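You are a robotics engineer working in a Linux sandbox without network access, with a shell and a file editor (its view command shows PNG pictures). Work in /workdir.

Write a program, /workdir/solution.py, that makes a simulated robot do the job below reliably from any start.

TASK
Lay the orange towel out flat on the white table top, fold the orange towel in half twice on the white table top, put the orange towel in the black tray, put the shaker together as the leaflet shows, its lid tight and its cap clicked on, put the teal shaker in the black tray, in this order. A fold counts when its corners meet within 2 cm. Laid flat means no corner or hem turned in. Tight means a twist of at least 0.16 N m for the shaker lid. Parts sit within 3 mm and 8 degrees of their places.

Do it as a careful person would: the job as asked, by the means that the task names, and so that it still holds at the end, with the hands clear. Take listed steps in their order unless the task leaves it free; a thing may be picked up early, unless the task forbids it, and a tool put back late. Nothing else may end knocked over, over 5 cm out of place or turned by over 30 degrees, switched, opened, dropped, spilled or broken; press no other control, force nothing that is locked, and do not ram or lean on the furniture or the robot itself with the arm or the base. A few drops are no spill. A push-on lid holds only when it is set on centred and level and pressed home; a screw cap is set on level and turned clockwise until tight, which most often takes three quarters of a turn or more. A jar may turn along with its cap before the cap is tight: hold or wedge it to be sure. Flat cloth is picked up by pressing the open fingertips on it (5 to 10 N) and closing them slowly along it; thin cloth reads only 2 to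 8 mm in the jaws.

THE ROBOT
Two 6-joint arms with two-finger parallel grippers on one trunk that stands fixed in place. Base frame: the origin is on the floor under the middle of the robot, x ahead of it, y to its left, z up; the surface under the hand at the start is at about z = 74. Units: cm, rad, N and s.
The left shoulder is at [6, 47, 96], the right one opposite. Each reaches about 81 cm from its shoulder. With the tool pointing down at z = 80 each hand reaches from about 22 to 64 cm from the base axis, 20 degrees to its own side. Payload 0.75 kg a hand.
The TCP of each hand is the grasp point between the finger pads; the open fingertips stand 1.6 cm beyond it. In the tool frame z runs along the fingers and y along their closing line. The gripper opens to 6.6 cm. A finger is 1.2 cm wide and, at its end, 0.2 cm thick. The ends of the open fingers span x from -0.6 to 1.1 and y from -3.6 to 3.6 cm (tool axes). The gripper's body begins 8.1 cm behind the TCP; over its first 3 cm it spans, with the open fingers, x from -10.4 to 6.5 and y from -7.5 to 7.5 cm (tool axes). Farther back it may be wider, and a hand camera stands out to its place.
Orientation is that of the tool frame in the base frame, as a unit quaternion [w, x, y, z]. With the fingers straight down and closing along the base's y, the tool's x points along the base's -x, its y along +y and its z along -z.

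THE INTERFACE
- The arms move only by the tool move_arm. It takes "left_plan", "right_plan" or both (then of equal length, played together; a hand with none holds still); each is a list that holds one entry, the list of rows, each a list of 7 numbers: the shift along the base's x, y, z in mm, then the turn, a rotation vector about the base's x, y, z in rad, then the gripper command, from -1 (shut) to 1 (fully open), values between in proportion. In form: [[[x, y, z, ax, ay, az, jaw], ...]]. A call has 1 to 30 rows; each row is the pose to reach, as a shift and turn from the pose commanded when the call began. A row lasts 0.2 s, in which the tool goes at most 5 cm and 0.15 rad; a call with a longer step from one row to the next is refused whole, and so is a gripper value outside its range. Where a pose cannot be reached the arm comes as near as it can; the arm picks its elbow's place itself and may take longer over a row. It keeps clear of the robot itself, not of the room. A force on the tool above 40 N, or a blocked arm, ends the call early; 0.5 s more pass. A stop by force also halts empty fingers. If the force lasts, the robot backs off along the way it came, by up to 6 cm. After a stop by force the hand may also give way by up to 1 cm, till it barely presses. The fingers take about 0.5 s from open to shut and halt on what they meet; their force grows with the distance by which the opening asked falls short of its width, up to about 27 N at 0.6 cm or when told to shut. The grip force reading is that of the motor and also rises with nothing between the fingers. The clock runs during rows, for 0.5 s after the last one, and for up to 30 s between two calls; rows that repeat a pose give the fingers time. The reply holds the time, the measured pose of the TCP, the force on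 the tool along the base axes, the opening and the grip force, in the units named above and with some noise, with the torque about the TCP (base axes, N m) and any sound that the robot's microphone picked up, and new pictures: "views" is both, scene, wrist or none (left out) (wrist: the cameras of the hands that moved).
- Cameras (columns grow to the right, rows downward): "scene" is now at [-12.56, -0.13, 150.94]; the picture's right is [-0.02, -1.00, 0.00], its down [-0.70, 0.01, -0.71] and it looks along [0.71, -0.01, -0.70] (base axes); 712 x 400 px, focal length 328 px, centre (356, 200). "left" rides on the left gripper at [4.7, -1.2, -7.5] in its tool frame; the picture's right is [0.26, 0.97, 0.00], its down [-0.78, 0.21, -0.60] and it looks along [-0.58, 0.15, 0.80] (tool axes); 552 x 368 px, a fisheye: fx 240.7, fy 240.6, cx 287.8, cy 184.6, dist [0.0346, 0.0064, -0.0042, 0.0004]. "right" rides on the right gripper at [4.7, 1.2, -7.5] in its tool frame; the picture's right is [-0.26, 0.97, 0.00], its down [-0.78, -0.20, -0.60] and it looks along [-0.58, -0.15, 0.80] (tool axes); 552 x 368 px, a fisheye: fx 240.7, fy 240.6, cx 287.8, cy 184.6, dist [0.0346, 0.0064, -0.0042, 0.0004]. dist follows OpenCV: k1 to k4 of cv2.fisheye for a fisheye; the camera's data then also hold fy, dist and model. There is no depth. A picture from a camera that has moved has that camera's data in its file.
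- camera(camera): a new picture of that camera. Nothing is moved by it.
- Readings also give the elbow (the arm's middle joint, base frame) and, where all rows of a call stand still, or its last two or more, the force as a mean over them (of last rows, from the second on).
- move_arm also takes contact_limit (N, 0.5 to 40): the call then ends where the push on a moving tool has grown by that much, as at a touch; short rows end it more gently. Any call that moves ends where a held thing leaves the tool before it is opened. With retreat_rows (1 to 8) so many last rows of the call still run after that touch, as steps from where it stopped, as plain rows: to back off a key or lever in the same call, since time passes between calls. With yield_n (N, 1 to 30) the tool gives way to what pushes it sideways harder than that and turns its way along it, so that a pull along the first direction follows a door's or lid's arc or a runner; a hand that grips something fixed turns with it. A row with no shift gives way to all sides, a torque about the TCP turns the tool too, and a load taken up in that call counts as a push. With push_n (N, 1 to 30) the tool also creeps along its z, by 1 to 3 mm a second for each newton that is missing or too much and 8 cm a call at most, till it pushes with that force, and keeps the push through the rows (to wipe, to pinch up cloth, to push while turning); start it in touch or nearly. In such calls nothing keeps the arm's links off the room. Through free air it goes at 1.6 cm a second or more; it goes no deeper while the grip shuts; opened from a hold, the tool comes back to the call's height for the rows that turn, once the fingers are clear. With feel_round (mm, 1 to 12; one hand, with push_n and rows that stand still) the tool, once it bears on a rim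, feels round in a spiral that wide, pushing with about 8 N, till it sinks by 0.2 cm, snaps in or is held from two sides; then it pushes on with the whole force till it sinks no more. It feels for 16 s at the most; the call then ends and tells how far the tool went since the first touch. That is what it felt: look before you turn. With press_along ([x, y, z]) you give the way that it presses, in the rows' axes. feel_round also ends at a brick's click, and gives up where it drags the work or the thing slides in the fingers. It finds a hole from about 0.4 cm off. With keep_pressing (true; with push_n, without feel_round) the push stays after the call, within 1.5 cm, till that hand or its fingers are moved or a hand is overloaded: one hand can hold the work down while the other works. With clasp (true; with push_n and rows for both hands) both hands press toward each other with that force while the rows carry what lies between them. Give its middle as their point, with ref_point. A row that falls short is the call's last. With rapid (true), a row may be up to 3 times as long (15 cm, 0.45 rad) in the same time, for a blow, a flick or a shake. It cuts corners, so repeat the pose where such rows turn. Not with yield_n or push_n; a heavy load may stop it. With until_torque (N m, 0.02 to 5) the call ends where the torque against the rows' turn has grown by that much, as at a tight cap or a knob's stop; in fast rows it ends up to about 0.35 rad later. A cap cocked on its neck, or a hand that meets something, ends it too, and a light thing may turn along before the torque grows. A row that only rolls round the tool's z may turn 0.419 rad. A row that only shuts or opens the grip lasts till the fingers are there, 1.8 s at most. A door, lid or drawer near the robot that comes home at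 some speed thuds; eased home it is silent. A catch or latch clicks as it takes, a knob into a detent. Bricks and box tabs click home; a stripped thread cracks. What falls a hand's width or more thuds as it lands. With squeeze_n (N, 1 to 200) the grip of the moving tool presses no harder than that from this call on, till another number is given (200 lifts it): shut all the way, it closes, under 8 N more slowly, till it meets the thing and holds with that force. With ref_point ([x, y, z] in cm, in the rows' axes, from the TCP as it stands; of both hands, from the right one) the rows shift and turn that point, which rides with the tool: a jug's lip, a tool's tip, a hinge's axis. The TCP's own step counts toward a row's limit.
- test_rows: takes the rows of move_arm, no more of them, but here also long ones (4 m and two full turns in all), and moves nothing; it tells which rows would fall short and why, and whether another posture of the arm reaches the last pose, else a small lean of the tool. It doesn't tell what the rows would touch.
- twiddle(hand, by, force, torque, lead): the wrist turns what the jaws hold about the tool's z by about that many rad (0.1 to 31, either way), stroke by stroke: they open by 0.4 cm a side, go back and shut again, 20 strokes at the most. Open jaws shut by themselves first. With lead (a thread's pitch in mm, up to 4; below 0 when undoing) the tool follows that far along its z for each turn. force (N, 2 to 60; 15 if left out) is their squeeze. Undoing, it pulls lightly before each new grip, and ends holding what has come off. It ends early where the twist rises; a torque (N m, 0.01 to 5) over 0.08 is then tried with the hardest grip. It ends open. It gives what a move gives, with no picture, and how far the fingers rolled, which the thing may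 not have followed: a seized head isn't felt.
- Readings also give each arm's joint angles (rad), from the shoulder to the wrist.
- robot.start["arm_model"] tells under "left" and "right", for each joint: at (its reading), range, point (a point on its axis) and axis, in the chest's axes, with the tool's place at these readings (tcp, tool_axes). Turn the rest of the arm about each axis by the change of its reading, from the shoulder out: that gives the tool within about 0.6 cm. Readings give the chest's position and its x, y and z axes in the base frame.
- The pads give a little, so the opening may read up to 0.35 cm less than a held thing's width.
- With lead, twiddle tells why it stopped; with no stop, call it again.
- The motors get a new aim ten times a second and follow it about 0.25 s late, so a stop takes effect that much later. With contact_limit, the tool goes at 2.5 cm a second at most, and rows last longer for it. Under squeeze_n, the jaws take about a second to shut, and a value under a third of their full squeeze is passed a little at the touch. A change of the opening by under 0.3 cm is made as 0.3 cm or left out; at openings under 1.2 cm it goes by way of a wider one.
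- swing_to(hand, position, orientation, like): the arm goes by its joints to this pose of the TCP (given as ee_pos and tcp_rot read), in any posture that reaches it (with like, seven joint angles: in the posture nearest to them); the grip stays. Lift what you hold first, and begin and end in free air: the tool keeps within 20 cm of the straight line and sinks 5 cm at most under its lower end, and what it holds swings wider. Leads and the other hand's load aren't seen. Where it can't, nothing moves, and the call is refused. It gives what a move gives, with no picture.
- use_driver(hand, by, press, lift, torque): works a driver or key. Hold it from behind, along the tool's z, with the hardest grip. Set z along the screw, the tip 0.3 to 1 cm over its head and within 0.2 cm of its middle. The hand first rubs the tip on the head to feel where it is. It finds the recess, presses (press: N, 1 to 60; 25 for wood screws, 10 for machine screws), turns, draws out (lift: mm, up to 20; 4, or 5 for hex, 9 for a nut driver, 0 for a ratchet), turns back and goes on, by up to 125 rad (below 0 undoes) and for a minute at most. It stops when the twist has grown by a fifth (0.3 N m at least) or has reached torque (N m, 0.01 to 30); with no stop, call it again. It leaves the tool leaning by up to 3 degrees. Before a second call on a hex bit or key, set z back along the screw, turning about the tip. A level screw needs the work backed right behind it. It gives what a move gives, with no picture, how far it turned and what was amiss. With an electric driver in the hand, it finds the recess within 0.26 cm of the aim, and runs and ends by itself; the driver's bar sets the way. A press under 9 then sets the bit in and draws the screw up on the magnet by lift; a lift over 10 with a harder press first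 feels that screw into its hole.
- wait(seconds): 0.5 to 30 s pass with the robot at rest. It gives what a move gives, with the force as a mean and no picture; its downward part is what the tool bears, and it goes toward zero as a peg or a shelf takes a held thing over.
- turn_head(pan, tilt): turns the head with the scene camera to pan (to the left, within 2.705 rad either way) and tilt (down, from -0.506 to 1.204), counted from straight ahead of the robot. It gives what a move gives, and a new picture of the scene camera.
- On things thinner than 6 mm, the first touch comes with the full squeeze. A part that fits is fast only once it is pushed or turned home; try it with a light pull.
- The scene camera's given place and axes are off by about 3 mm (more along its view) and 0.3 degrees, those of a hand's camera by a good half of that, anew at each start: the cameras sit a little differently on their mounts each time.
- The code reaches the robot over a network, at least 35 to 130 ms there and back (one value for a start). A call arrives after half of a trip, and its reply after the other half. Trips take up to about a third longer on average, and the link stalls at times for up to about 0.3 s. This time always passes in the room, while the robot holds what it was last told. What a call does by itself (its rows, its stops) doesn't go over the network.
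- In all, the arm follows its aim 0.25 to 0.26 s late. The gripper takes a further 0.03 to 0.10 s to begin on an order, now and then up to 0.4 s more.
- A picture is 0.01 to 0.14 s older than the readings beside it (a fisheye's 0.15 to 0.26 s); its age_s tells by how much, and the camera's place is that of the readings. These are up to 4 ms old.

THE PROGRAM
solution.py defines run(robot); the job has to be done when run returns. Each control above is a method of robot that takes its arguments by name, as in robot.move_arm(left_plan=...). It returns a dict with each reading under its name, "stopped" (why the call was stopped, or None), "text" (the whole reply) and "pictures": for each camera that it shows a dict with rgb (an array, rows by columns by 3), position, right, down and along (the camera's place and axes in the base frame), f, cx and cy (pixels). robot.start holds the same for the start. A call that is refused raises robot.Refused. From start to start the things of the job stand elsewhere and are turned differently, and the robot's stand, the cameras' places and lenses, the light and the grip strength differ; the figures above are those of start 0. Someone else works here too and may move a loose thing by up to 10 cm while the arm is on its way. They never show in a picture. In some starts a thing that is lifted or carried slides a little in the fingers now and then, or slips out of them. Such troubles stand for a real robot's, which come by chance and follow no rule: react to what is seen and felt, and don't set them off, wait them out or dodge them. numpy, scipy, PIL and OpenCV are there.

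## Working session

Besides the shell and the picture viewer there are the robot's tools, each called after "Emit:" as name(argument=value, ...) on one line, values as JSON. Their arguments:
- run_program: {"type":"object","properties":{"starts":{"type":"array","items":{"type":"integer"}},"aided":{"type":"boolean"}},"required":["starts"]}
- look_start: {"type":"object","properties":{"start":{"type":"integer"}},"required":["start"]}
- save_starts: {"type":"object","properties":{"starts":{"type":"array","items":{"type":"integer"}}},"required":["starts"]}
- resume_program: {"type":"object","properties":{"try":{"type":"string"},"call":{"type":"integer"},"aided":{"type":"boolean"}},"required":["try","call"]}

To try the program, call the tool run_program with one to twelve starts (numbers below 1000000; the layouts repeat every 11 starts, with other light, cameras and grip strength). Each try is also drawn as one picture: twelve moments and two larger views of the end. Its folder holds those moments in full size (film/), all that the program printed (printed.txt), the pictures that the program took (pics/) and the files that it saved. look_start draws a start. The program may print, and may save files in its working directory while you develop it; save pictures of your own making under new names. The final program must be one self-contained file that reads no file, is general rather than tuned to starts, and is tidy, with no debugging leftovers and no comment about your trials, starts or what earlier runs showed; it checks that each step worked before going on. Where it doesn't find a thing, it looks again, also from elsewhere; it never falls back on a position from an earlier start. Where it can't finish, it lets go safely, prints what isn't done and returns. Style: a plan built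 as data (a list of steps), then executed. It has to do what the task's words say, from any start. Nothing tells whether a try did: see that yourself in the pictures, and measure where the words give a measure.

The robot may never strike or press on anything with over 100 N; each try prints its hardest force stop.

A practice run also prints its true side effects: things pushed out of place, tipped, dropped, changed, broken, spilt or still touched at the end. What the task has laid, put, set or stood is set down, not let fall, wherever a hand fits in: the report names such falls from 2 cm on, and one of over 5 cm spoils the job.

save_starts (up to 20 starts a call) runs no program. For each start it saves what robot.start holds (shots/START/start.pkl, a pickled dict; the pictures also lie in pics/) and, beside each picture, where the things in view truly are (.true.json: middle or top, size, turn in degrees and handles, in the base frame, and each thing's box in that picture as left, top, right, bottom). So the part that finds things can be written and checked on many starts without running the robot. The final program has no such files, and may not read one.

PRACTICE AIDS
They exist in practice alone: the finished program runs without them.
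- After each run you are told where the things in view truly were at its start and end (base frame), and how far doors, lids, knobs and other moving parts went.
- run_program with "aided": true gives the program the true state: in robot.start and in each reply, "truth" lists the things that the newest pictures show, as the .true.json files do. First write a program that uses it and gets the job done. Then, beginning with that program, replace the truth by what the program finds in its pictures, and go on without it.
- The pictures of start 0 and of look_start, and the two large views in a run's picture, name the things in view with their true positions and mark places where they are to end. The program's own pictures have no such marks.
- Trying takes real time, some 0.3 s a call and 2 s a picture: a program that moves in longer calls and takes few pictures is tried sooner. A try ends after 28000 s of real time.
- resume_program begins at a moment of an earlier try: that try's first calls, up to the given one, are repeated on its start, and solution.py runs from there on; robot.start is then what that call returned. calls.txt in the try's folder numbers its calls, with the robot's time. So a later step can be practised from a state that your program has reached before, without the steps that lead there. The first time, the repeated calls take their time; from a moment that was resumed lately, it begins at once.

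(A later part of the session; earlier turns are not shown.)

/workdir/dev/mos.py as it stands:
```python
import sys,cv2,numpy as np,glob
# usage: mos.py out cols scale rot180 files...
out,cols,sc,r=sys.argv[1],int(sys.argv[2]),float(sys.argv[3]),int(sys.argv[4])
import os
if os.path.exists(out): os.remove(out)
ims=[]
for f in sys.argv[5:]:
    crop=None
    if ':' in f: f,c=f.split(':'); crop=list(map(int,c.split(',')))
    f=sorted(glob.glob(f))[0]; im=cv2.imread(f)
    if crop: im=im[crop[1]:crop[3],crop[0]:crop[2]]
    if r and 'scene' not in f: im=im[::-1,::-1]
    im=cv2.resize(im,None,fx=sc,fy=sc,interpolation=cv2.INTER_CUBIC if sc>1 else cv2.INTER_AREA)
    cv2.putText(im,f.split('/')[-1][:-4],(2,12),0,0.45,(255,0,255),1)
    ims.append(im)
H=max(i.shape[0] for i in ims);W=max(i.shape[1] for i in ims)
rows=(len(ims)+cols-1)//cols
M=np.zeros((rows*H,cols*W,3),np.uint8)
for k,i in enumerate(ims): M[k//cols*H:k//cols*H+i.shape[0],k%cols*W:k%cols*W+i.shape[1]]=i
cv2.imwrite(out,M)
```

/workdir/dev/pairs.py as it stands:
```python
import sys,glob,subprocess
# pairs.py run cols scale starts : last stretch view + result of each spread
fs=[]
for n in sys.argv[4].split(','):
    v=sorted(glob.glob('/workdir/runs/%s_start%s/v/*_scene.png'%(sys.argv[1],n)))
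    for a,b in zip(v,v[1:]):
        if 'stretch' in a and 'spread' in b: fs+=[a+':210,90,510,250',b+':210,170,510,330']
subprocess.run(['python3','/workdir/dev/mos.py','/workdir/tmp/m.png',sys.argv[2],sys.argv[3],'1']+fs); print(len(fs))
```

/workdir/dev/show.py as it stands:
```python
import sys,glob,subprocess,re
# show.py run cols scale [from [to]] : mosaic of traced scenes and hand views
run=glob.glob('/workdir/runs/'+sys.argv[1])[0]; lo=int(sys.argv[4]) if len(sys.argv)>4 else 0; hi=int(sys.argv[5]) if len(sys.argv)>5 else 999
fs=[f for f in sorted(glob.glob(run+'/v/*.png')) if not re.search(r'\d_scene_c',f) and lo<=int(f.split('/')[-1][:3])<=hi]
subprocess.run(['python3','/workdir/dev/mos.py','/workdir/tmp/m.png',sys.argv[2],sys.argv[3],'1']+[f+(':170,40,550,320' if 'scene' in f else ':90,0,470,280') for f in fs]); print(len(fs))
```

Emit:
run_program(starts=[0,1,2,3,5,6,7,8], aided=true)

```text
start 0: the program ran to its end; ended at 729 s after 322 calls; force stops 1, the hardest at 40 N; side effects: none; picture: runs/027_start0/film.png
truly, at the start (base frame, cm): orange towel middle [62.5, 12.7, 76.5], its own corners [[65.9, 21.6, 74.3], [59.9, 7.1, 74.3], [56.5, -2.1, 74.3], [67.2, 23.5, 74.3]], 24% lying open; white table top top [59.5, -9.0, 74.0], turned -90.0 degrees; black tray top [52.1, -42.5, 74.4], turned -99.0 degrees; teal shaker middle [49.6, 15.8, 81.5], turned -106.0 degrees; whisk ball middle [41.0, 9.6, 75.8], turned -88.0 degrees; yellow strainer middle [34.0, 34.8, 75.1], turned -79.0 degrees; carry ring middle [44.3, 30.1, 74.4], turned 16.0 degrees; shaker lid middle [54.9, 27.5, 76.3], turned 87.0 degrees; spout cap middle [35.7, 11.7, 74.8], turned 89.0 degrees; blue tap lever middle [42.7, 44.7, 74.8], turned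 -90.0 degrees; white tap lever middle [51.7, 44.7, 74.8], turned -90.0 degrees; orange seal cup middle [41.5, 51.8, 74.6], turned -90.0 degrees; coil spring middle [46.5, 51.7, 74.7], turned -90.0 degrees; screw bonnet middle [52.5, 50.8, 74.8], turned 90.0 degrees
truly, at the end (base frame, cm): orange towel middle [49.6, -44.3, 75.9], its own corners [[61.3, -39.8, 75.3], [60.6, -39.3, 74.8], [54.7, -37.9, 74.7], [61.8, -42.3, 74.8]], 27% lying open; white table top top [59.5, -9.0, 74.0], turned -90.0 degrees; black tray top [52.1, -42.5, 74.4], turned -99.0 degrees; teal shaker middle [58.9, 34.7, 81.5], turned -94.0 degrees; whisk ball middle [33.7, 24.6, 75.8], turned -109.0 degrees; yellow strainer middle [34.0, 34.8, 75.1], turned -79.0 degrees; carry ring middle [44.3, 30.1, 74.4], turned 16.0 degrees; shaker lid middle [54.9, 27.5, 76.3], turned 87.0 degrees; spout cap middle [27.2, 27.2, 74.8], turned 81.0 degrees; orange seal cup middle [41.5, 57.3, 74.6], turned -90.0 degrees; orange seal cup middle [41.5, 51.8, 74.6], turned -90.0 degrees; folded blue t-shirt middle [44.5, -72.7, 79.2], turned -90.0 degrees; blue tap lever middle [42.7, 44.7, 74.8], turned -90.0 degrees; coil spring middle [46.5, 57.2, 74.7], turned -90.0 degrees; folded blue t-shirt middle [44.5, -73.2, 77.1], turned -89.0 degrees; folded blue t-shirt middle [44.5, -72.7, 75.0], turned -91.0 degrees

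start 1: the program ran to its end; ended at 657 s after 291 calls; force stops 0; side effects: none; picture: runs/027_start1/film.png
truly, at the start (base frame, cm): orange towel middle [62.4, 12.2, 76.4], its own corners [[65.6, 22.9, 74.3], [59.7, 7.6, 74.3], [52.9, -2.4, 74.3], [67.5, 23.6, 78.5]], 29% lying open; white table top top [59.5, -9.0, 74.0], turned -90.0 degrees; black tray top [50.9, -41.2, 74.4], turned -83.0 degrees; teal shaker middle [37.6, 13.9, 81.5], turned -70.0 degrees; whisk ball middle [44.9, 15.8, 75.8], turned -97.0 degrees; yellow strainer middle [29.0, 27.5, 75.1], turned -95.0 degrees; carry ring middle [44.7, 30.0, 74.4], turned 34.0 degrees; shaker lid middle [55.2, 30.7, 76.3], turned 71.0 degrees; spout cap middle [53.3, 20.9, 74.8], turned 96.0 degrees; blue tap lever middle [42.7, 44.7, 74.8], turned -90.0 degrees; black tray middle [50.9, -41.2, 75.4], turned -83.0 degrees
truly, at the end (base frame, cm): orange towel middle [43.0, -2.7, 74.3], its own corners [[29.7, 20.0, 74.6], [29.1, -24.7, 74.3], [57.3, -24.7, 74.3], [58.8, 18.5, 74.4]], 96% lying open; white table top top [59.5, -9.0, 74.0], turned -90.0 degrees; black tray top [50.9, -41.2, 74.4], turned -83.0 degrees; teal shaker middle [34.8, 35.0, 81.5], turned -76.0 degrees; whisk ball middle [50.6, 36.2, 75.8], turned -147.0 degrees; yellow strainer middle [29.0, 27.5, 75.1], turned -95.0 degrees; carry ring middle [44.7, 30.0, 74.4], turned 34.0 degrees; shaker lid middle [55.2, 30.7, 76.3], turned 71.0 degrees; spout cap middle [27.8, 35.5, 74.8], turned 97.0 degrees; orange seal cup middle [41.5, 57.3, 74.6], turned -90.0 degrees; orange seal cup middle [41.5, 51.8, 74.6], turned -90.0 degrees; blue tap lever middle [42.7, 44.7, 74.8], turned -90.0 degrees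; folded blue t-shirt middle [44.5, -72.7, 79.2], turned -90.0 degrees; folded blue t-shirt middle [44.5, -73.2, 77.1], turned -89.0 degrees; folded blue t-shirt middle [44.5, -72.7, 75.0], turned -91.0 degrees; screw bonnet middle [52.5, 57.8, 74.8], turned 90.0 degrees

start 2: the program ran to its end; ended at 677 s after 299 calls; force stops 1, the hardest at 40 N; side effects: none; picture: runs/027_start2/film.png
truly, at the start (base frame, cm): orange towel middle [62.3, 12.7, 76.6], its own corners [[65.9, 21.6, 74.3], [59.9, 7.1, 74.3], [56.5, -2.1, 74.3], [67.8, 22.6, 75.3]], 23% lying open; white table top top [59.5, -9.0, 74.0], turned -90.0 degrees; black tray top [56.2, -45.7, 74.4], turned -88.0 degrees; teal shaker middle [47.0, 10.4, 81.5], turned -54.0 degrees; whisk ball middle [38.8, 8.2, 75.8], turned -98.0 degrees; yellow strainer middle [35.0, 29.1, 75.1], turned -82.0 degrees; carry ring middle [47.4, 30.8, 74.4], turned 14.0 degrees; shaker lid middle [60.6, 28.3, 76.3], turned 106.0 degrees; spout cap middle [44.4, 18.6, 74.8], turned 104.0 degrees; blue tap lever middle [42.7, 44.7, 74.8], turned -90.0 degrees
truly, at the end (base frame, cm): orange towel middle [45.3, -2.7, 74.5], its own corners [[35.7, 19.4, 74.3], [35.6, -25.1, 74.3], [55.4, -24.3, 74.3], [56.7, 19.4, 74.3]], 80% lying open; white table top top [59.5, -9.0, 74.0], turned -90.0 degrees; black tray top [56.2, -45.7, 74.4], turned -88.0 degrees; teal shaker middle [55.9, 34.9, 81.5], turned -55.0 degrees; whisk ball middle [27.8, 33.7, 75.8], turned -93.0 degrees; yellow strainer middle [35.0, 29.1, 75.1], turned -82.0 degrees; carry ring middle [47.4, 30.8, 74.4], turned 14.0 degrees; shaker lid middle [60.6, 28.3, 76.3], turned 106.0 degrees; spout cap middle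 [27.1, 26.5, 74.8], turned -172.0 degrees; orange seal cup middle [41.5, 57.3, 74.6], turned -90.0 degrees; orange seal cup middle [41.5, 51.8, 74.6], turned -90.0 degrees; folded blue t-shirt middle [44.5, -72.7, 79.2], turned -90.0 degrees; blue tap lever middle [42.7, 44.7, 74.8], turned -90.0 degrees; folded blue t-shirt middle [44.5, -73.2, 77.1], turned -89.0 degrees; folded blue t-shirt middle [44.5, -72.7, 75.0], turned -91.0 degrees; screw bonnet middle [52.5, 57.8, 74.8], turned 90.0 degrees

start 3: the program ran to its end; ended at 641 s after 339 calls; force stops 0; side effects: none; picture: runs/027_start3/film.png
truly, at the start (base frame, cm): orange towel middle [62.2, 12.5, 76.7], its own corners [[65.8, 21.8, 74.3], [59.8, 7.1, 74.3], [56.1, -2.1, 74.3], [67.3, 22.3, 74.4]], 22% lying open; white table top top [59.5, -9.0, 74.0], turned -90.0 degrees; black tray top [50.7, -39.1, 74.4], turned -77.0 degrees; teal shaker middle [51.6, 17.8, 81.5], turned -91.0 degrees; whisk ball middle [35.8, 14.2, 75.8], turned -89.0 degrees; yellow strainer middle [30.7, 30.5, 75.1], turned -76.0 degrees; carry ring middle [43.5, 31.6, 74.4], turned 0.0 degrees; shaker lid middle [60.8, 25.7, 76.3], turned 56.0 degrees; spout cap middle [48.4, 24.9, 74.8], turned 82.0 degrees; orange seal cup middle [41.5, 57.3, 74.6], turned -90.0 degrees; orange seal cup middle [41.5, 51.8, 74.6], turned -90.0 degrees; screw bonnet middle [52.5, 57.8, 74.8], turned 90.0 degrees; coil spring middle [46.5, 51.7, 74.7], turned -90.0 degrees; tap body middle [51.8, 90.8, 77.2], turned -90.0 degrees; valve stem middle [43.0, 96.7, 78.1], turned -90.0 degrees; screw bonnet middle [52.5, 50.8, 74.8], turned 90.0 degrees
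truly, at the end (base frame, cm): orange towel middle [43.9, 1.6, 74.3], its own corners [[30.6, 24.2, 74.3], [29.0, -20.7, 74.3], [58.6, -19.8, 74.3], [59.3, 23.6, 74.3]], 98% lying open; white table top top [59.5, -9.0, 74.0], turned -90.0 degrees; black tray top [50.7, -39.1, 74.4], turned -77.0 degrees; teal shaker middle [59.7, 31.3, 81.5], turned -72.0 degrees; whisk ball middle [27.5, 36.4, 75.8], turned -84.0 degrees; yellow strainer middle [30.7, 30.5, 75.1], turned -76.0 degrees; carry ring middle [43.5, 31.6, 74.4], turned 0.0 degrees; shaker lid middle [53.7, 35.0, 76.3], turned 64.0 degrees; spout cap middle [33.6, 36.6, 74.8], turned -1.0 degrees; black tray middle [50.7, -39.1, 75.4], turned -77.0 degrees; white tap lever middle [51.7, 44.7, 74.8], turned -90.0 degrees; blue tap lever middle [42.7, 44.7, 74.8], turned -90.0 degrees; shaker leaflet middle [77.1, 0.6, 87.3], turned -91.0 degrees; screw bonnet middle [52.5, 50.8, 74.8], turned 90.0 degrees; orange seal cup middle [41.5, 51.8, 74.6], turned -90.0 degrees; screw bonnet middle [52.5, 57.8, 74.8], turned 90.0 degrees

start 5: the program ran to its end; ended at 682 s after 318 calls; force stops 2, the hardest at 40 N; side effects: guest towel is still touched; picture: runs/027_start5/film.png
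truly, at the start (base frame, cm): orange towel middle [62.4, 12.7, 76.5], its own corners [[65.9, 21.6, 74.3], [59.9, 7.1, 74.3], [56.5, -2.1, 74.3], [67.2, 23.3, 74.3]], 24% lying open; white table top top [59.5, -9.0, 74.0], turned -90.0 degrees; black tray top [53.4, -43.9, 74.4], turned -83.0 degrees; teal shaker middle [46.9, 9.5, 81.5], turned -69.0 degrees; whisk ball middle [31.6, 16.2, 75.8], turned -83.0 degrees; yellow strainer middle [30.2, 26.7, 75.1], turned -68.0 degrees; carry ring middle [50.7, 18.9, 74.4], turned -14.0 degrees; shaker lid middle [55.1, 28.3, 76.3], turned 77.0 degrees; spout cap middle [41.3, 24.6, 74.8], turned 93.0 degrees; black tray middle [53.4, -43.9, 75.4], turned -83.0 degrees
truly, at the end (base frame, cm): orange towel middle [44.3, -4.5, 74.3], its own corners [[29.6, 17.1, 74.3], [28.8, -26.1, 74.5], [58.4, -27.0, 74.3], [59.3, 17.6, 74.3]], 99% lying open; white table top top [59.5, -9.0, 74.0], turned -90.0 degrees; black tray top [53.4, -43.9, 74.4], turned -83.0 degrees; teal shaker middle [59.7, 35.2, 81.5], turned -67.0 degrees; whisk ball middle [27.7, 35.0, 75.8], turned -80.0 degrees; yellow strainer middle [30.2, 26.7, 75.1], turned -68.0 degrees; carry ring middle [46.5, 32.7, 74.4], turned 10.0 degrees; shaker lid middle [55.1, 28.3, 76.3], turned 77.0 degrees; spout cap middle [41.3, 24.6, 74.8], turned 93.0 degrees; black tray middle [53.4, -43.9, 75.4], turned -83.0 degrees; shaker leaflet middle [75.8, 4.4, 87.3], turned -105.0 degrees; white tap lever middle [51.7, 44.7, 74.8], turned -90.0 degrees; blue tap lever middle [42.7, 44.7, 74.8], turned -90.0 degrees; screw bonnet middle [52.5, 50.8, 74.8], turned 90.0 degrees; coil spring middle [46.5, 51.7, 74.7], turned -90.0 degrees; orange seal cup middle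 [41.5, 51.8, 74.6], turned -90.0 degrees

start 6: the program ran to its end; ended at 797 s after 357 calls; force stops 1, the hardest at 40 N; side effects: none; picture: runs/027_start6/film.png
truly, at the start (base frame, cm): orange towel middle [62.5, 12.7, 76.5], its own corners [[65.9, 21.6, 74.3], [59.9, 7.1, 74.3], [56.5, -2.1, 74.3], [67.2, 23.5, 74.3]], 24% lying open; white table top top [59.5, -9.0, 74.0], turned -90.0 degrees; black tray top [59.6, -39.9, 74.4], turned -86.0 degrees; teal shaker middle [50.9, 14.9, 81.5], turned -68.0 degrees; whisk ball middle [34.8, 9.5, 75.8], turned -126.0 degrees; yellow strainer middle [40.7, 34.2, 75.1], turned -69.0 degrees; carry ring middle [51.5, 25.1, 74.4], turned -1.0 degrees; shaker lid middle [63.5, 32.0, 76.3], turned 53.0 degrees; spout cap middle [42.3, 23.1, 74.8], turned 67.0 degrees; orange seal cup middle [41.5, 57.3, 74.6], turned -90.0 degrees; orange seal cup middle [41.5, 51.8, 74.6], turned -90.0 degrees; screw bonnet middle [52.5, 57.8, 74.8], turned 90.0 degrees; coil spring middle [46.5, 51.7, 74.7], turned -90.0 degrees; tap body middle [51.8, 90.8, 77.2], turned -90.0 degrees; valve stem middle [43.0, 96.7, 78.1], turned -90.0 degrees; screw bonnet middle [52.5, 50.8, 74.8], turned 90.0 degrees
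truly, at the end (base frame, cm): orange towel middle [39.2, 0.6, 74.7], its own corners [[58.0, 19.4, 74.3], [37.7, -0.3, 74.3], [28.9, -24.2, 74.3], [29.1, 18.6, 74.3]], 57% lying open; white table top top [59.5, -9.0, 74.0], turned -90.0 degrees; black tray top [59.6, -39.9, 74.4], turned -86.0 degrees; teal shaker middle [56.0, 34.9, 81.5], turned -59.0 degrees; whisk ball middle [47.4, 28.9, 75.8], turned -84.0 degrees; yellow strainer middle [40.7, 34.2, 75.1], turned -69.0 degrees; carry ring middle [32.7, 28.4, 74.4], turned 3.0 degrees; shaker lid middle [63.5, 32.0, 76.3], turned 53.0 degrees; spout cap middle [48.4, 36.4, 74.8], turned 85.0 degrees; orange seal cup middle [41.5, 57.3, 74.6], turned -90.0 degrees; orange seal cup middle [41.5, 51.8, 74.6], turned -90.0 degrees; blue tap lever middle [42.7, 44.7, 74.8], turned -90.0 degrees; folded blue t-shirt middle [44.5, -72.7, 79.2], turned -90.0 degrees; folded blue t-shirt middle [44.5, -73.2, 77.1], turned -89.0 degrees; folded blue t-shirt middle [44.5, -72.7, 75.0], turned -91.0 degrees; screw bonnet middle [52.5, 57.8, 74.8], turned 90.0 degrees

start 7: the program ran to its end; ended at 671 s after 295 calls; force stops 0; side effects: none; picture: runs/027_start7/film.png
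truly, at the start (base frame, cm): orange towel middle [62.5, 12.7, 76.5], its own corners [[65.9, 21.6, 74.3], [59.9, 7.1, 74.3], [56.5, -2.1, 74.3], [67.2, 23.5, 74.3]], 24% lying open; white table top top [59.5, -9.0, 74.0], turned -90.0 degrees; black tray top [46.1, -43.7, 74.4], turned -97.0 degrees; teal shaker middle [37.5, 13.1, 81.5], turned -81.0 degrees; whisk ball middle [29.5, 18.0, 75.8], turned -103.0 degrees; yellow strainer middle [36.9, 27.5, 75.1], turned -66.0 degrees; carry ring middle [50.6, 32.4, 74.4], turned -37.0 degrees; shaker lid middle [65.0, 31.1, 76.3], turned 123.0 degrees; spout cap middle [53.6, 18.7, 74.8], turned 100.0 degrees; blue tap lever middle [42.7, 44.7, 74.8], turned -90.0 degrees
truly, at the end (base frame, cm): orange towel middle [44.6, -3.9, 74.4], its own corners [[28.9, 17.4, 74.5], [32.4, -27.3, 74.3], [55.8, -24.6, 74.3], [58.1, 19.1, 75.1]], 97% lying open; white table top top [59.5, -9.0, 74.0], turned -90.0 degrees; black tray top [46.1, -43.7, 74.4], turned -97.0 degrees; teal shaker middle [58.8, 35.0, 81.5], turned -73.0 degrees; whisk ball middle [28.0, 34.1, 75.8], turned -93.0 degrees; yellow strainer middle [36.9, 27.5, 75.1], turned -66.0 degrees; carry ring middle [50.6, 32.4, 74.4], turned -37.0 degrees; shaker lid middle [65.0, 31.1, 76.3], turned 123.0 degrees; spout cap middle [27.4, 26.4, 74.8], turned 80.0 degrees; orange seal cup middle [41.5, 57.3, 74.6], turned -90.0 degrees; orange seal cup middle [41.5, 51.8, 74.6], turned -90.0 degrees; folded blue t-shirt middle [44.5, -72.7, 79.2], turned -90.0 degrees; blue tap lever middle [42.7, 44.7, 74.8], turned -90.0 degrees; folded blue t-shirt middle [44.5, -73.2, 77.1], turned -89.0 degrees; black tray middle [46.1, -43.7, 75.4], turned -97.0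 degrees; folded blue t-shirt middle [44.5, -72.7, 75.0], turned -91.0 degrees

start 8: the program ran to its end; ended at 692 s after 314 calls; force stops 1, the hardest at 40 N; side effects: none; picture: runs/027_start8/film.png
truly, at the start (base frame, cm): orange towel middle [62.3, 12.7, 76.5], its own corners [[65.9, 21.6, 74.3], [59.9, 7.1, 74.3], [56.4, -2.1, 74.3], [67.7, 22.7, 74.3]], 23% lying open; white table top top [59.5, -9.0, 74.0], turned -90.0 degrees; black tray top [46.0, -38.6, 74.4], turned -83.0 degrees; teal shaker middle [50.2, 12.2, 81.5], turned -94.0 degrees; whisk ball middle [33.1, 11.9, 75.8], turned -61.0 degrees; yellow strainer middle [34.8, 28.4, 75.1], turned -75.0 degrees; carry ring middle [45.8, 30.5, 74.4], turned -28.0 degrees; shaker lid middle [57.3, 29.5, 76.3], turned 76.0 degrees; spout cap middle [46.1, 18.9, 74.8], turned 68.0 degrees; tap body middle [51.8, 90.8, 77.2], turned -90.0 degrees; valve stem middle [43.0, 96.7, 78.1], turned -90.0 degrees; orange seal cup middle [41.5, 57.3, 74.6], turned -90.0 degrees; coil spring middle [46.5, 57.2, 74.7], turned -90.0 degrees; tap body middle [51.8, 98.8, 77.2], turned -90.0 degrees; screw bonnet middle [52.5, 57.8, 74.8], turned 90.0 degrees; valve stem middle [43.0, 101.2, 78.1], turned -90.0 degrees
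truly, at the end (base frame, cm): orange towel middle [44.7, 0.5, 74.3], its own corners [[30.3, 23.1, 74.3], [30.7, -21.8, 74.3], [59.7, -21.3, 74.5], [59.7, 22.4, 74.3]], 98% lying open; white table top top [59.5, -9.0, 74.0], turned -90.0 degrees; black tray top [46.0, -38.6, 74.4], turned -83.0 degrees; teal shaker middle [53.3, 35.1, 81.5], turned -101.0 degrees; whisk ball middle [35.3, 36.2, 75.8], turned -15.0 degrees; yellow strainer middle [28.9, 32.2, 75.1], turned -75.0 degrees; carry ring middle [45.8, 30.5, 74.4], turned -28.0 degrees; shaker lid middle [57.3, 29.5, 76.3], turned 76.0 degrees; spout cap middle [35.0, 28.2, 74.8], turned 70.0 degrees; orange seal cup middle [41.5, 57.3, 74.6], turned -90.0 degrees; folded blue t-shirt middle [44.5, -72.7, 79.2], turned -90.0 degrees; blue tap lever middle [42.7, 44.7, 74.8], turned -90.0 degrees; folded blue t-shirt middle [44.5, -73.2, 77.1], turned -89.0 degrees; folded blue t-shirt middle [44.5, -72.7, 75.0], turned -91.0 degrees; screw bonnet middle [52.5, 57.8, 74.8], turned 90.0 degrees; black tray middle [46.0, -38.6, 75.4], turned -83.0 degrees
```

```bash
cd /workdir; python3 dev/brief.py 027; python3 dev/pairs.py 027 6 1.0 0,1,2,3,5,6,7,8
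```

```text
0: P tail([40.4,11.5],-83,0.56) P S52.5 tip{'right':([39.2,-9.4],17,0.53)} way-1 P S38.5 box [25.96 44.29 29.39 40.26] misfit 1.95  spread False open 0.89
      way1 P S42.5 box [28.34 43.03 29.53 44.37] misfit 0.58  spread False open 0.98
      way-1 F[241] P S42.8 box [29.03 44.4 29.69 43.69] misfit 0.47  spread True open 1.0
      P box [14.46 43.66 15.87 44.59] misfit 0.61  fold_lengthwise True  0.53 76.5 sides [43.83 3.89 44.82 1.43] diag [45.4 43.36]
      P box [15.64 22.47 16.67 21.5 ] misfit 1.04  fold_crosswise True  0.26 79.0 sides [5.26 2.3 1.14 1.9 ] diag [3.04 3.41]
      P stow_towel None  0.27 78.6 sides [0.86 6.06 8.35 2.55] diag [6.87 3.23]
1: P tail([46.0,16.8],-87,0.44) P S52.5 tip{'right':([39.5,-9.6],20,0.63)} way-1 P S41.0 box [28.93 43.93 28.62 43.22] misfit 0.48  spread False open 0.98
      way1 P S42.4 box [29.22 42.56 28.32 44. ] misfit 0.58  spread False open 0.98
      way-1 P S39.5 box [28.01 43.93 28.25 41.32] misfit 0.82  spread False open 0.94
      way1 P S39.9 box [29.21 41.58 28.31 43.55] misfit 0.95  spread False open 0.96
2: P tail([43.4,20.2],-74,2.0) P S52.4 tip{'right':([38.7,-11.6],22,0.54)} way-1 P S42.5 box [29.44 44.35 28.23 42.7 ] misfit 0.65  spread False open 0.98
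      way1 P S41.6 box [28.46 42.81 29.06 44.25] misfit 0.68  spread False open 0.98
      way-1 F[247] P S42.6 box [26.54 44.36 27.33 42.87] misfit 0.61  spread False open 0.92
      way1 P S41.1 box [24.24 42.43 25.05 44.39] misfit 0.73  spread False open 0.8
3: P tail([37.6,5.8],-43,0.46) P S52.5 tip{'right':([38.0,-7.2],19,0.63)} way-1 P S39.6 box [19.82 44.42 29.04 41.44] misfit 1.43  spread False open 0.81
      way1 P S42.8 <<TROUBLE the right hand cannot reach [ 56. -22.  97.]>> spread False open 0.98
      <<TROUBLE the right hand cannot reach [ 56. -22.  97.]>> spread False open 0.98
      <<TROUBLE the right hand cannot reach [ 56. -22.  97.]>> spread False open 0.98
5: F[74] F[89] P tail([38.8,9.6],-79,0.5) P S52.4 tip{'right':([39.0,-5.9],5,0.58)} way-1 P S38.6 box [27.99 44.49 28.68 39.76] misfit 3.17  spread False open 0.89
      way1 P S41.4 box [28.78 42.38 29.22 43.81] misfit 0.74  spread False open 0.97
      way-1 P S42.9 box [29.17 44.77 28.75 43.17] misfit 0.47  spread False open 0.98
      way1 <<TROUBLE the left hand cannot reach [57. 16. 75.]>> spread False open 0.99
6: P tail([41.4,17.0],-78,2.0) P S52.4 tip{'right':([38.8,-9.2],23,0.55)} way-1 P S42.7 box [28.29 44.11 29.44 43.14] misfit 0.56  spread False open 0.99
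      way1 P S41.4 box [29.78 42.17 27.86 44.26] misfit 0.83  spread False open 0.97
      way-1 F[261] P S44.3 <<TROUBLE the hands do not hold a long hem>> spread False open 0.57
      P tail([48.8,-18.6],111,2.0) P S52.5 tip{'left':([40.3,5.3],-23,0.63)} way-1 P S41.4 box [28.37 41.72 21.74 41.51] misfit 10.82  spread False open 0.57
7: P tail([44.6,17.0],-85,2.0) P S52.4 tip{'right':([38.9,-9.5],18,0.61)} way-1 P S39.6 box [28.54 44.12 28.86 42.76] misfit 0.68  spread False open 0.98
      way1 P S42.7 box [28.94 43.08 28.84 44.08] misfit 0.52  spread False open 0.99
      way-1 P S43.1 box [29.21 44.45 27.68 43.68] misfit 0.86  spread False open 0.98
      way1 P S42.8 box [29.69 43.66 27.39 43.98] misfit 0.53  spread False open 0.97
8: P tail([37.1,9.9],-49,0.32) P S52.4 tip{'right':([39.4,-5.8],19,0.75)} way-1 P S38.5 box [26.73 43.75 28.88 39.04] misfit 2.32  spread False open 0.88
      way1 P S42.7 box [28.61 43.09 28.37 43.87] misfit 0.62  spread False open 0.98
      way-1 F[259] P S42.8 box [28.49 44.35 28.98 43.16] misfit 0.49  spread False open 1.0
      way1 P S42.6 box [28.93 43.15 28.35 44.19] misfit 0.52  spread False open 0.98
56
```

View /workdir/tmp/m.png

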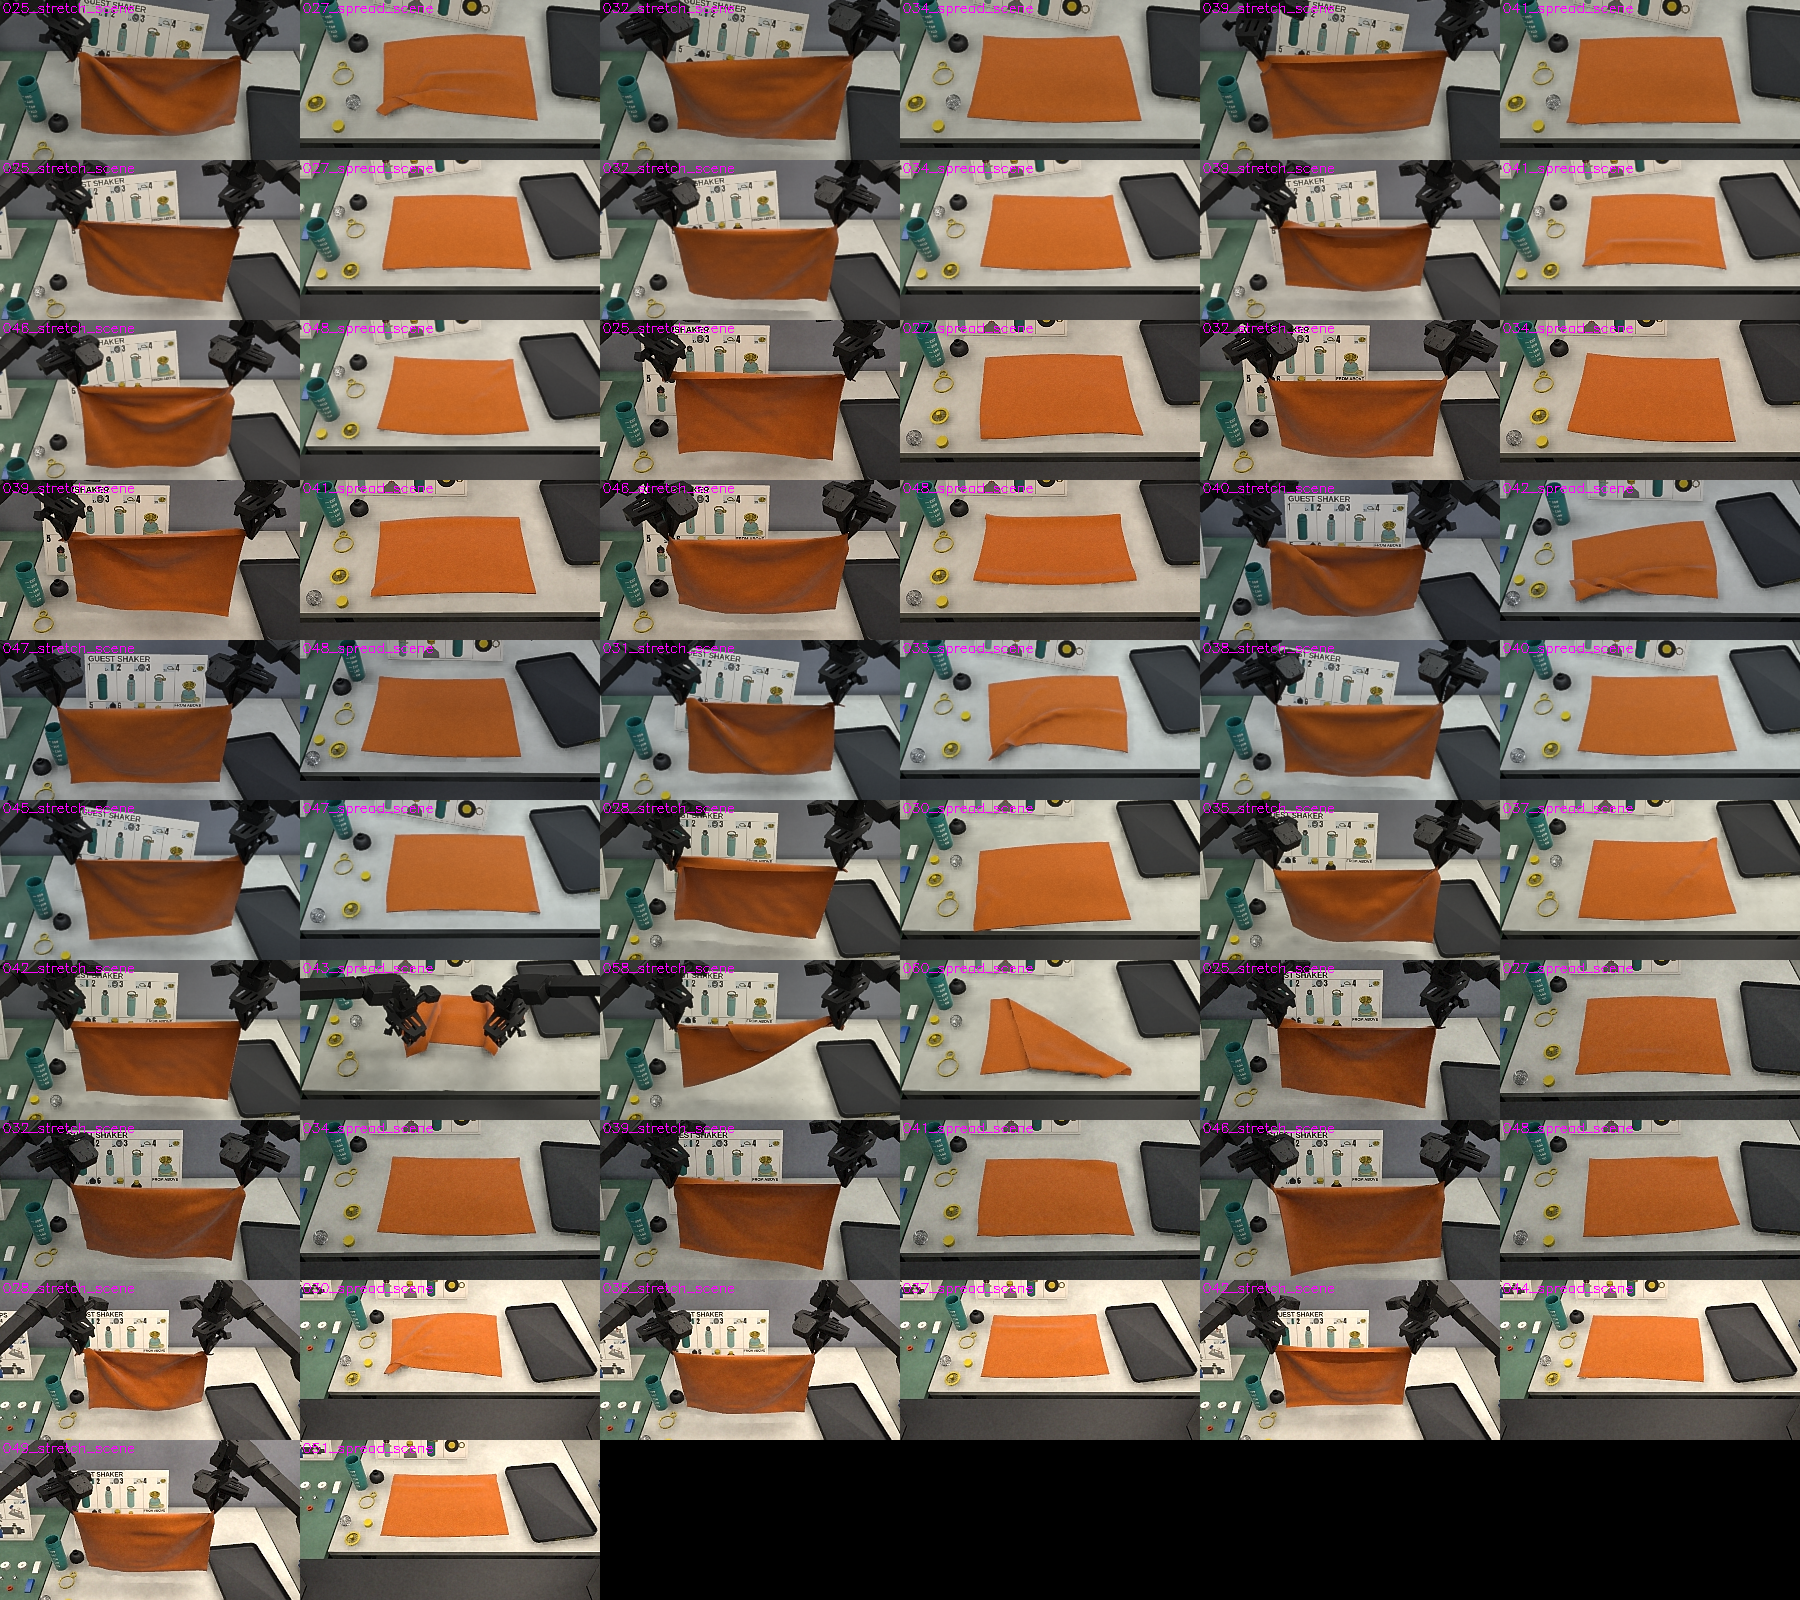

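```bash
cd /workdir; grep -h ">> spread\|^way" runs/027_start{0,1,2,7,8}/log.txt | cut -c1-220; R=runs/027; python3 dev/mos.py tmp/m.png 3 3.0 1 ${R}_start1/v/027*.png:270,190,460,310 ${R}_start1/v/034*.png:270,190,460,310 ${R}_start2/v/027*.png:270,190,460,310 ${R}_start2/v/034*.png:270,190,460,310 ${R}_start7/v/027*.png:270,190,460,310 ${R}_start7/v/034*.png:270,190,460,310 ${R}_start7/v/041*.png:270,190,460,310 ${R}_start7/v/048*.png:270,190,460,310 ${R}_start0/v/041*.png:270,190,460,310
```

```text
way -1
>> spread c199 [[32.0, 18.6, 74.3], [29.3, -23.3, 74.3], [58.4, -24.8, 74.3], [55.8, 19.8, 74.3]] 0.89 76.4 open 4.54 4.5 sides [41.99 29.14 44.68 23.83] diag [50.8 50.6]
way 1
>> spread c231 [[30.1, 20.6, 74.3], [29.2, -24.3, 74.3], [58.9, -22.9, 74.3], [58.9, 20.4, 74.4]] 0.98 74.6 open 4.46 4.46 sides [44.91 29.73 43.3  28.8 ] diag [52.17 53.67]
way -1
>> spread c262 [[28.3, 20.4, 74.8], [28.5, -23.8, 74.3], [58.2, -23.5, 74.3], [57.4, 21.2, 74.3]] 1.0 74.9 open 4.46 4.46 sides [44.2  29.7  44.71 29.11] diag [53.12 53.48]
way -1
>> spread c200 [[29.4, 18.2, 74.3], [29.3, -25.3, 74.5], [58.3, -26.2, 74.4], [58.7, 18.6, 74.3]] 0.98 74.9 open 4.5 4.54 sides [43.5  29.01 44.8  29.3 ] diag [52.98 52.84]
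way 1
>> spread c233 [[30.6, 19.2, 74.3], [30.2, -25.5, 74.4], [59.1, -24.7, 74.8], [59.7, 18.6, 74.3]] 0.98 75.3 open 4.54 4.54 sides [44.7  28.91 43.3  29.11] diag [52.34 53.06]
way -1
>> spread c261 [[30.0, 18.4, 75.5], [29.5, -24.0, 74.3], [58.2, -25.3, 74.3], [58.8, 19.4, 74.3]] 0.94 75.5 open 4.5 4.46 sides [42.4  28.73 44.7  28.82] diag [52.01 52.36]
way 1
>> spread c291 [[29.7, 20.0, 74.6], [29.1, -24.7, 74.3], [57.3, -24.7, 74.3], [58.8, 18.5, 74.4]] 0.96 75.2 open 4.46 4.46 sides [44.7  28.2  43.23 29.14] diag [52.53 52.42]
way -1
>> spread c206 [[28.3, 16.8, 74.3], [29.2, -26.2, 74.3], [57.6, -25.4, 74.3], [57.1, 19.3, 74.3]] 0.98 75.3 open 4.56 4.47 sides [43.01 28.41 44.7  28.91] diag [51.37 53.37]
way 1
>> spread c237 [[30.7, 20.7, 74.3], [27.4, -23.9, 74.3], [56.8, -24.3, 74.3], [59.2, 19.0, 74.3]] 0.98 74.7 open 4.49 4.54 sides [44.72 29.4  43.37 28.55] diag [52.02 53.4 ]
way -1
>> spread c269 [[28.5, 19.4, 75.1], [29.6, -24.4, 74.3], [55.2, -24.2, 74.3], [53.2, 20.4, 74.3]] 0.92 75.3 open 4.45 4.54 sides [43.81 25.6  44.64 24.72] diag [51.13 50.64]
way 1
>> spread c299 [[35.7, 19.4, 74.3], [35.6, -25.1, 74.3], [55.4, -24.3, 74.3], [56.7, 19.4, 74.3]] 0.8 76.3 open 4.54 4.45 sides [44.5  19.82 43.72 21.  ] diag [47.94 49.25]
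way -1
>> spread c199 [[29.7, 19.7, 74.3], [29.0, -24.0, 74.3], [58.2, -24.9, 74.3], [58.5, 19.9, 74.3]] 0.98 75.0 open 4.55 4.49 sides [43.71 29.21 44.8  28.8 ] diag [52.93 52.89]
way 1
>> spread c231 [[30.4, 19.2, 74.3], [29.7, -25.6, 74.3], [58.4, -26.1, 74.6], [59.6, 18.2, 74.3]] 0.99 75.4 open 4.49 4.55 sides [44.81 28.7  44.32 29.22] diag [53.25 53.03]
way -1
>> spread c263 [[29.0, 19.0, 74.7], [28.9, -25.1, 74.3], [54.1, -23.9, 74.3], [58.3, 20.4, 74.3]] 0.98 76.1 open 4.48 4.48 sides [44.1  25.23 44.5  29.33] diag [49.7  54.17]
way 1
>> spread c295 [[28.9, 17.4, 74.5], [32.4, -27.3, 74.3], [55.8, -24.6, 74.3], [58.1, 19.1, 75.1]] 0.97 76.3 open 4.48 4.54 sides [44.84 23.56 43.76 29.25] diag [49.88 53.04]
way -1
>> spread c218 [[30.9, 21.8, 74.4], [29.7, -19.2, 74.3], [58.7, -21.5, 74.3], [56.6, 23.0, 74.3]] 0.88 76.4 open 4.48 4.48 sides [41.02 29.09 44.55 25.73] diag [51.46 50.04]
way 1
>> spread c249 [[29.7, 22.8, 74.7], [30.9, -22.1, 74.3], [59.7, -21.2, 74.3], [59.1, 22.7, 74.3]] 0.98 75.2 open 4.48 4.48 sides [44.92 28.81 43.9  29.4 ] diag [53.25 52.94]
way -1
>> spread c281 [[29.4, 23.9, 75.2], [27.8, -19.5, 74.4], [57.2, -21.8, 74.3], [58.9, 23.0, 74.3]] 1.0 75.2 open 4.52 4.48 sides [43.43 29.49 44.83 29.51] diag [53.49 52.66]
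way 1
>> spread c314 [[30.3, 23.1, 74.3], [30.7, -21.8, 74.3], [59.7, -21.3, 74.5], [59.7, 22.4, 74.3]] 0.98 75.0 open 4.48 4.48 sides [44.9  29.   43.7  29.41] diag [53.25 52.86]
```

View /workdir/tmp/m.png

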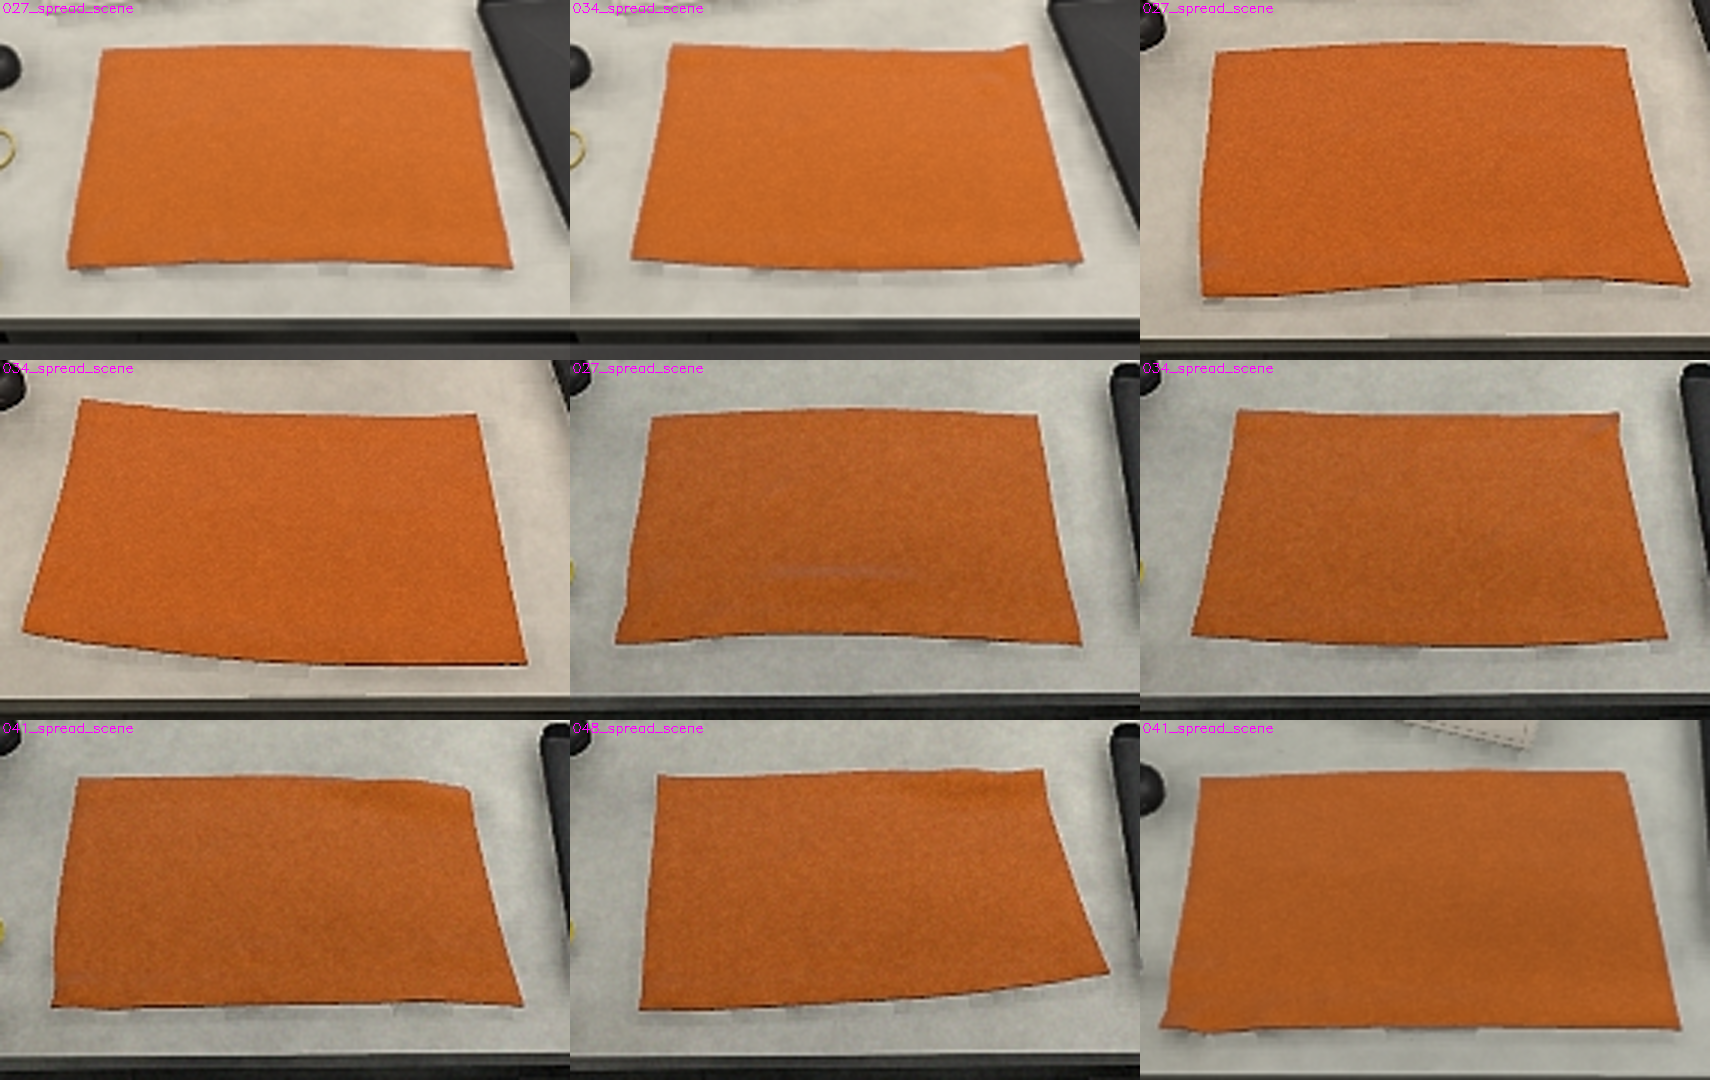

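```bash
cd /workdir; sed -n '/CHECK spread True/,$p' runs/027_start0/log.txt | cut -c1-260; ls runs/027_start0/v/*.png | tail -22 | xargs -n1 basename | tr '\n' ' '; python3 dev/show.py 027_start0 4 1.0 41 99
```

```text
CHECK spread True
>> spread c262 [[28.3, 20.4, 74.8], [28.5, -23.8, 74.3], [58.2, -23.5, 74.3], [57.4, 21.2, 74.3]] 1.0 74.9 open 4.46 4.46 sides [44.2  29.7  44.71 29.11] diag [53.12 53.48]
== checkpoint spread call 262 t 587.7 real 896
near left [28.88 20.01 74.  ] [29.06 20.08 74.  ]
near right [ 29.   -23.71  74.  ] [ 28.7  -23.71  74.  ]
pinch_up -> True
>> pinch_up c274 [[31.1, 19.9, 78.0], [30.9, -23.2, 77.9], [57.7, -23.6, 74.3], [57.3, 21.1, 74.3]] 0.95 78.1 open 0.45 0.32 sides [43.1  26.8  44.7  26.23] diag [50.99 51.57]
   box [[45.2, 20.4], [59.6, 20.6], [61.7, -23.0], [45.8, -24.1]] [14.46 43.66 15.87 44.59] misfit 0.61 area 679.3200000000002
CHECK fold_lengthwise True
>> fold_lengthwise c283 [[58.9, 21.7, 75.1], [62.3, -22.0, 74.3], [58.8, -23.7, 74.3], [57.6, 21.1, 74.3]] 0.53 76.5 open 4.5 4.46 sides [43.83  3.89 44.82  1.43] diag [45.4  43.36]
== checkpoint fold_lengthwise call 283 t 637.5 real 954
end [ 61.66 -23.02  74.  ] [ 62.06 -21.74  74.  ]
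pinch_up -> True
>> pinch_up c292 [[58.9, 21.2, 75.1], [62.8, -21.7, 76.8], [59.0, -21.4, 78.8], [57.6, 20.6, 74.3]] 0.51 78.8 open 4.5 0.47 sides [43.08  3.81 42.02  1.43] diag [42.6  42.62]
far [60.53 -0.84 74.  ] [-0.09  1.   -0.  ] 0.766088642277694
   box [[45.7, -2.5], [61.3, -1.0], [63.5, -23.4], [46.9, -24.0]] [15.64 22.47 16.67 21.5 ] misfit 1.04 area 357.76000000000005
CHECK fold_crosswise True
>> fold_crosswise c302 [[60.8, -1.5, 74.3], [55.6, -2.3, 75.2], [57.9, -2.4, 79.0], [59.0, -2.1, 74.3]] 0.26 79.0 open 4.5 4.52 sides [5.26 2.3  1.14 1.9 ] diag [3.04 3.41]
== checkpoint fold_crosswise call 302 t 680.5 real 1014
end [ 63.54 -23.48  74.  ] [ 63.37 -21.6   74.  ]
pinch_up -> True
>> pinch_up c312 [[61.1, -2.3, 74.3], [55.8, -3.0, 75.1], [58.2, -3.5, 78.9], [59.2, -2.8, 74.3]] 0.25 79.6 open 4.5 0.97 sides [5.35 2.45 1.22 1.96] diag [3.14 3.41]
CHECK stow_towel None
>> stow_towel c322 [[61.3, -39.8, 75.3], [60.6, -39.3, 74.8], [54.7, -37.9, 74.7], [61.8, -42.3, 74.8]] 0.27 78.6 open 4.5 5.51 sides [0.86 6.06 8.35 2.55] diag [6.87 3.23]
== checkpoint stow_towel call 322 t 729.1 real 1108
037_right_c236.png 038_pinch_up_scene.png 039_stretch_scene.png 040_scene_c261.png 041_spread_scene.png 042_scene_c263.png 043_left_c266.png 044_right_c267.png 045_pinch_up_scene.png 046_scene_c282.png 047_fold_lengthwise_scene.png 048_scene_c284.png 049_right_c286.png 050_pinch_up_scene.png 051_scene_c294.png 052_scene_c301.png 053_fold_crosswise_scene.png 054_scene_c303.png 055_scene_c304.png 056_right_c306.png 057_pinch_up_scene.png 058_stow_towel_scene.png 11
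```

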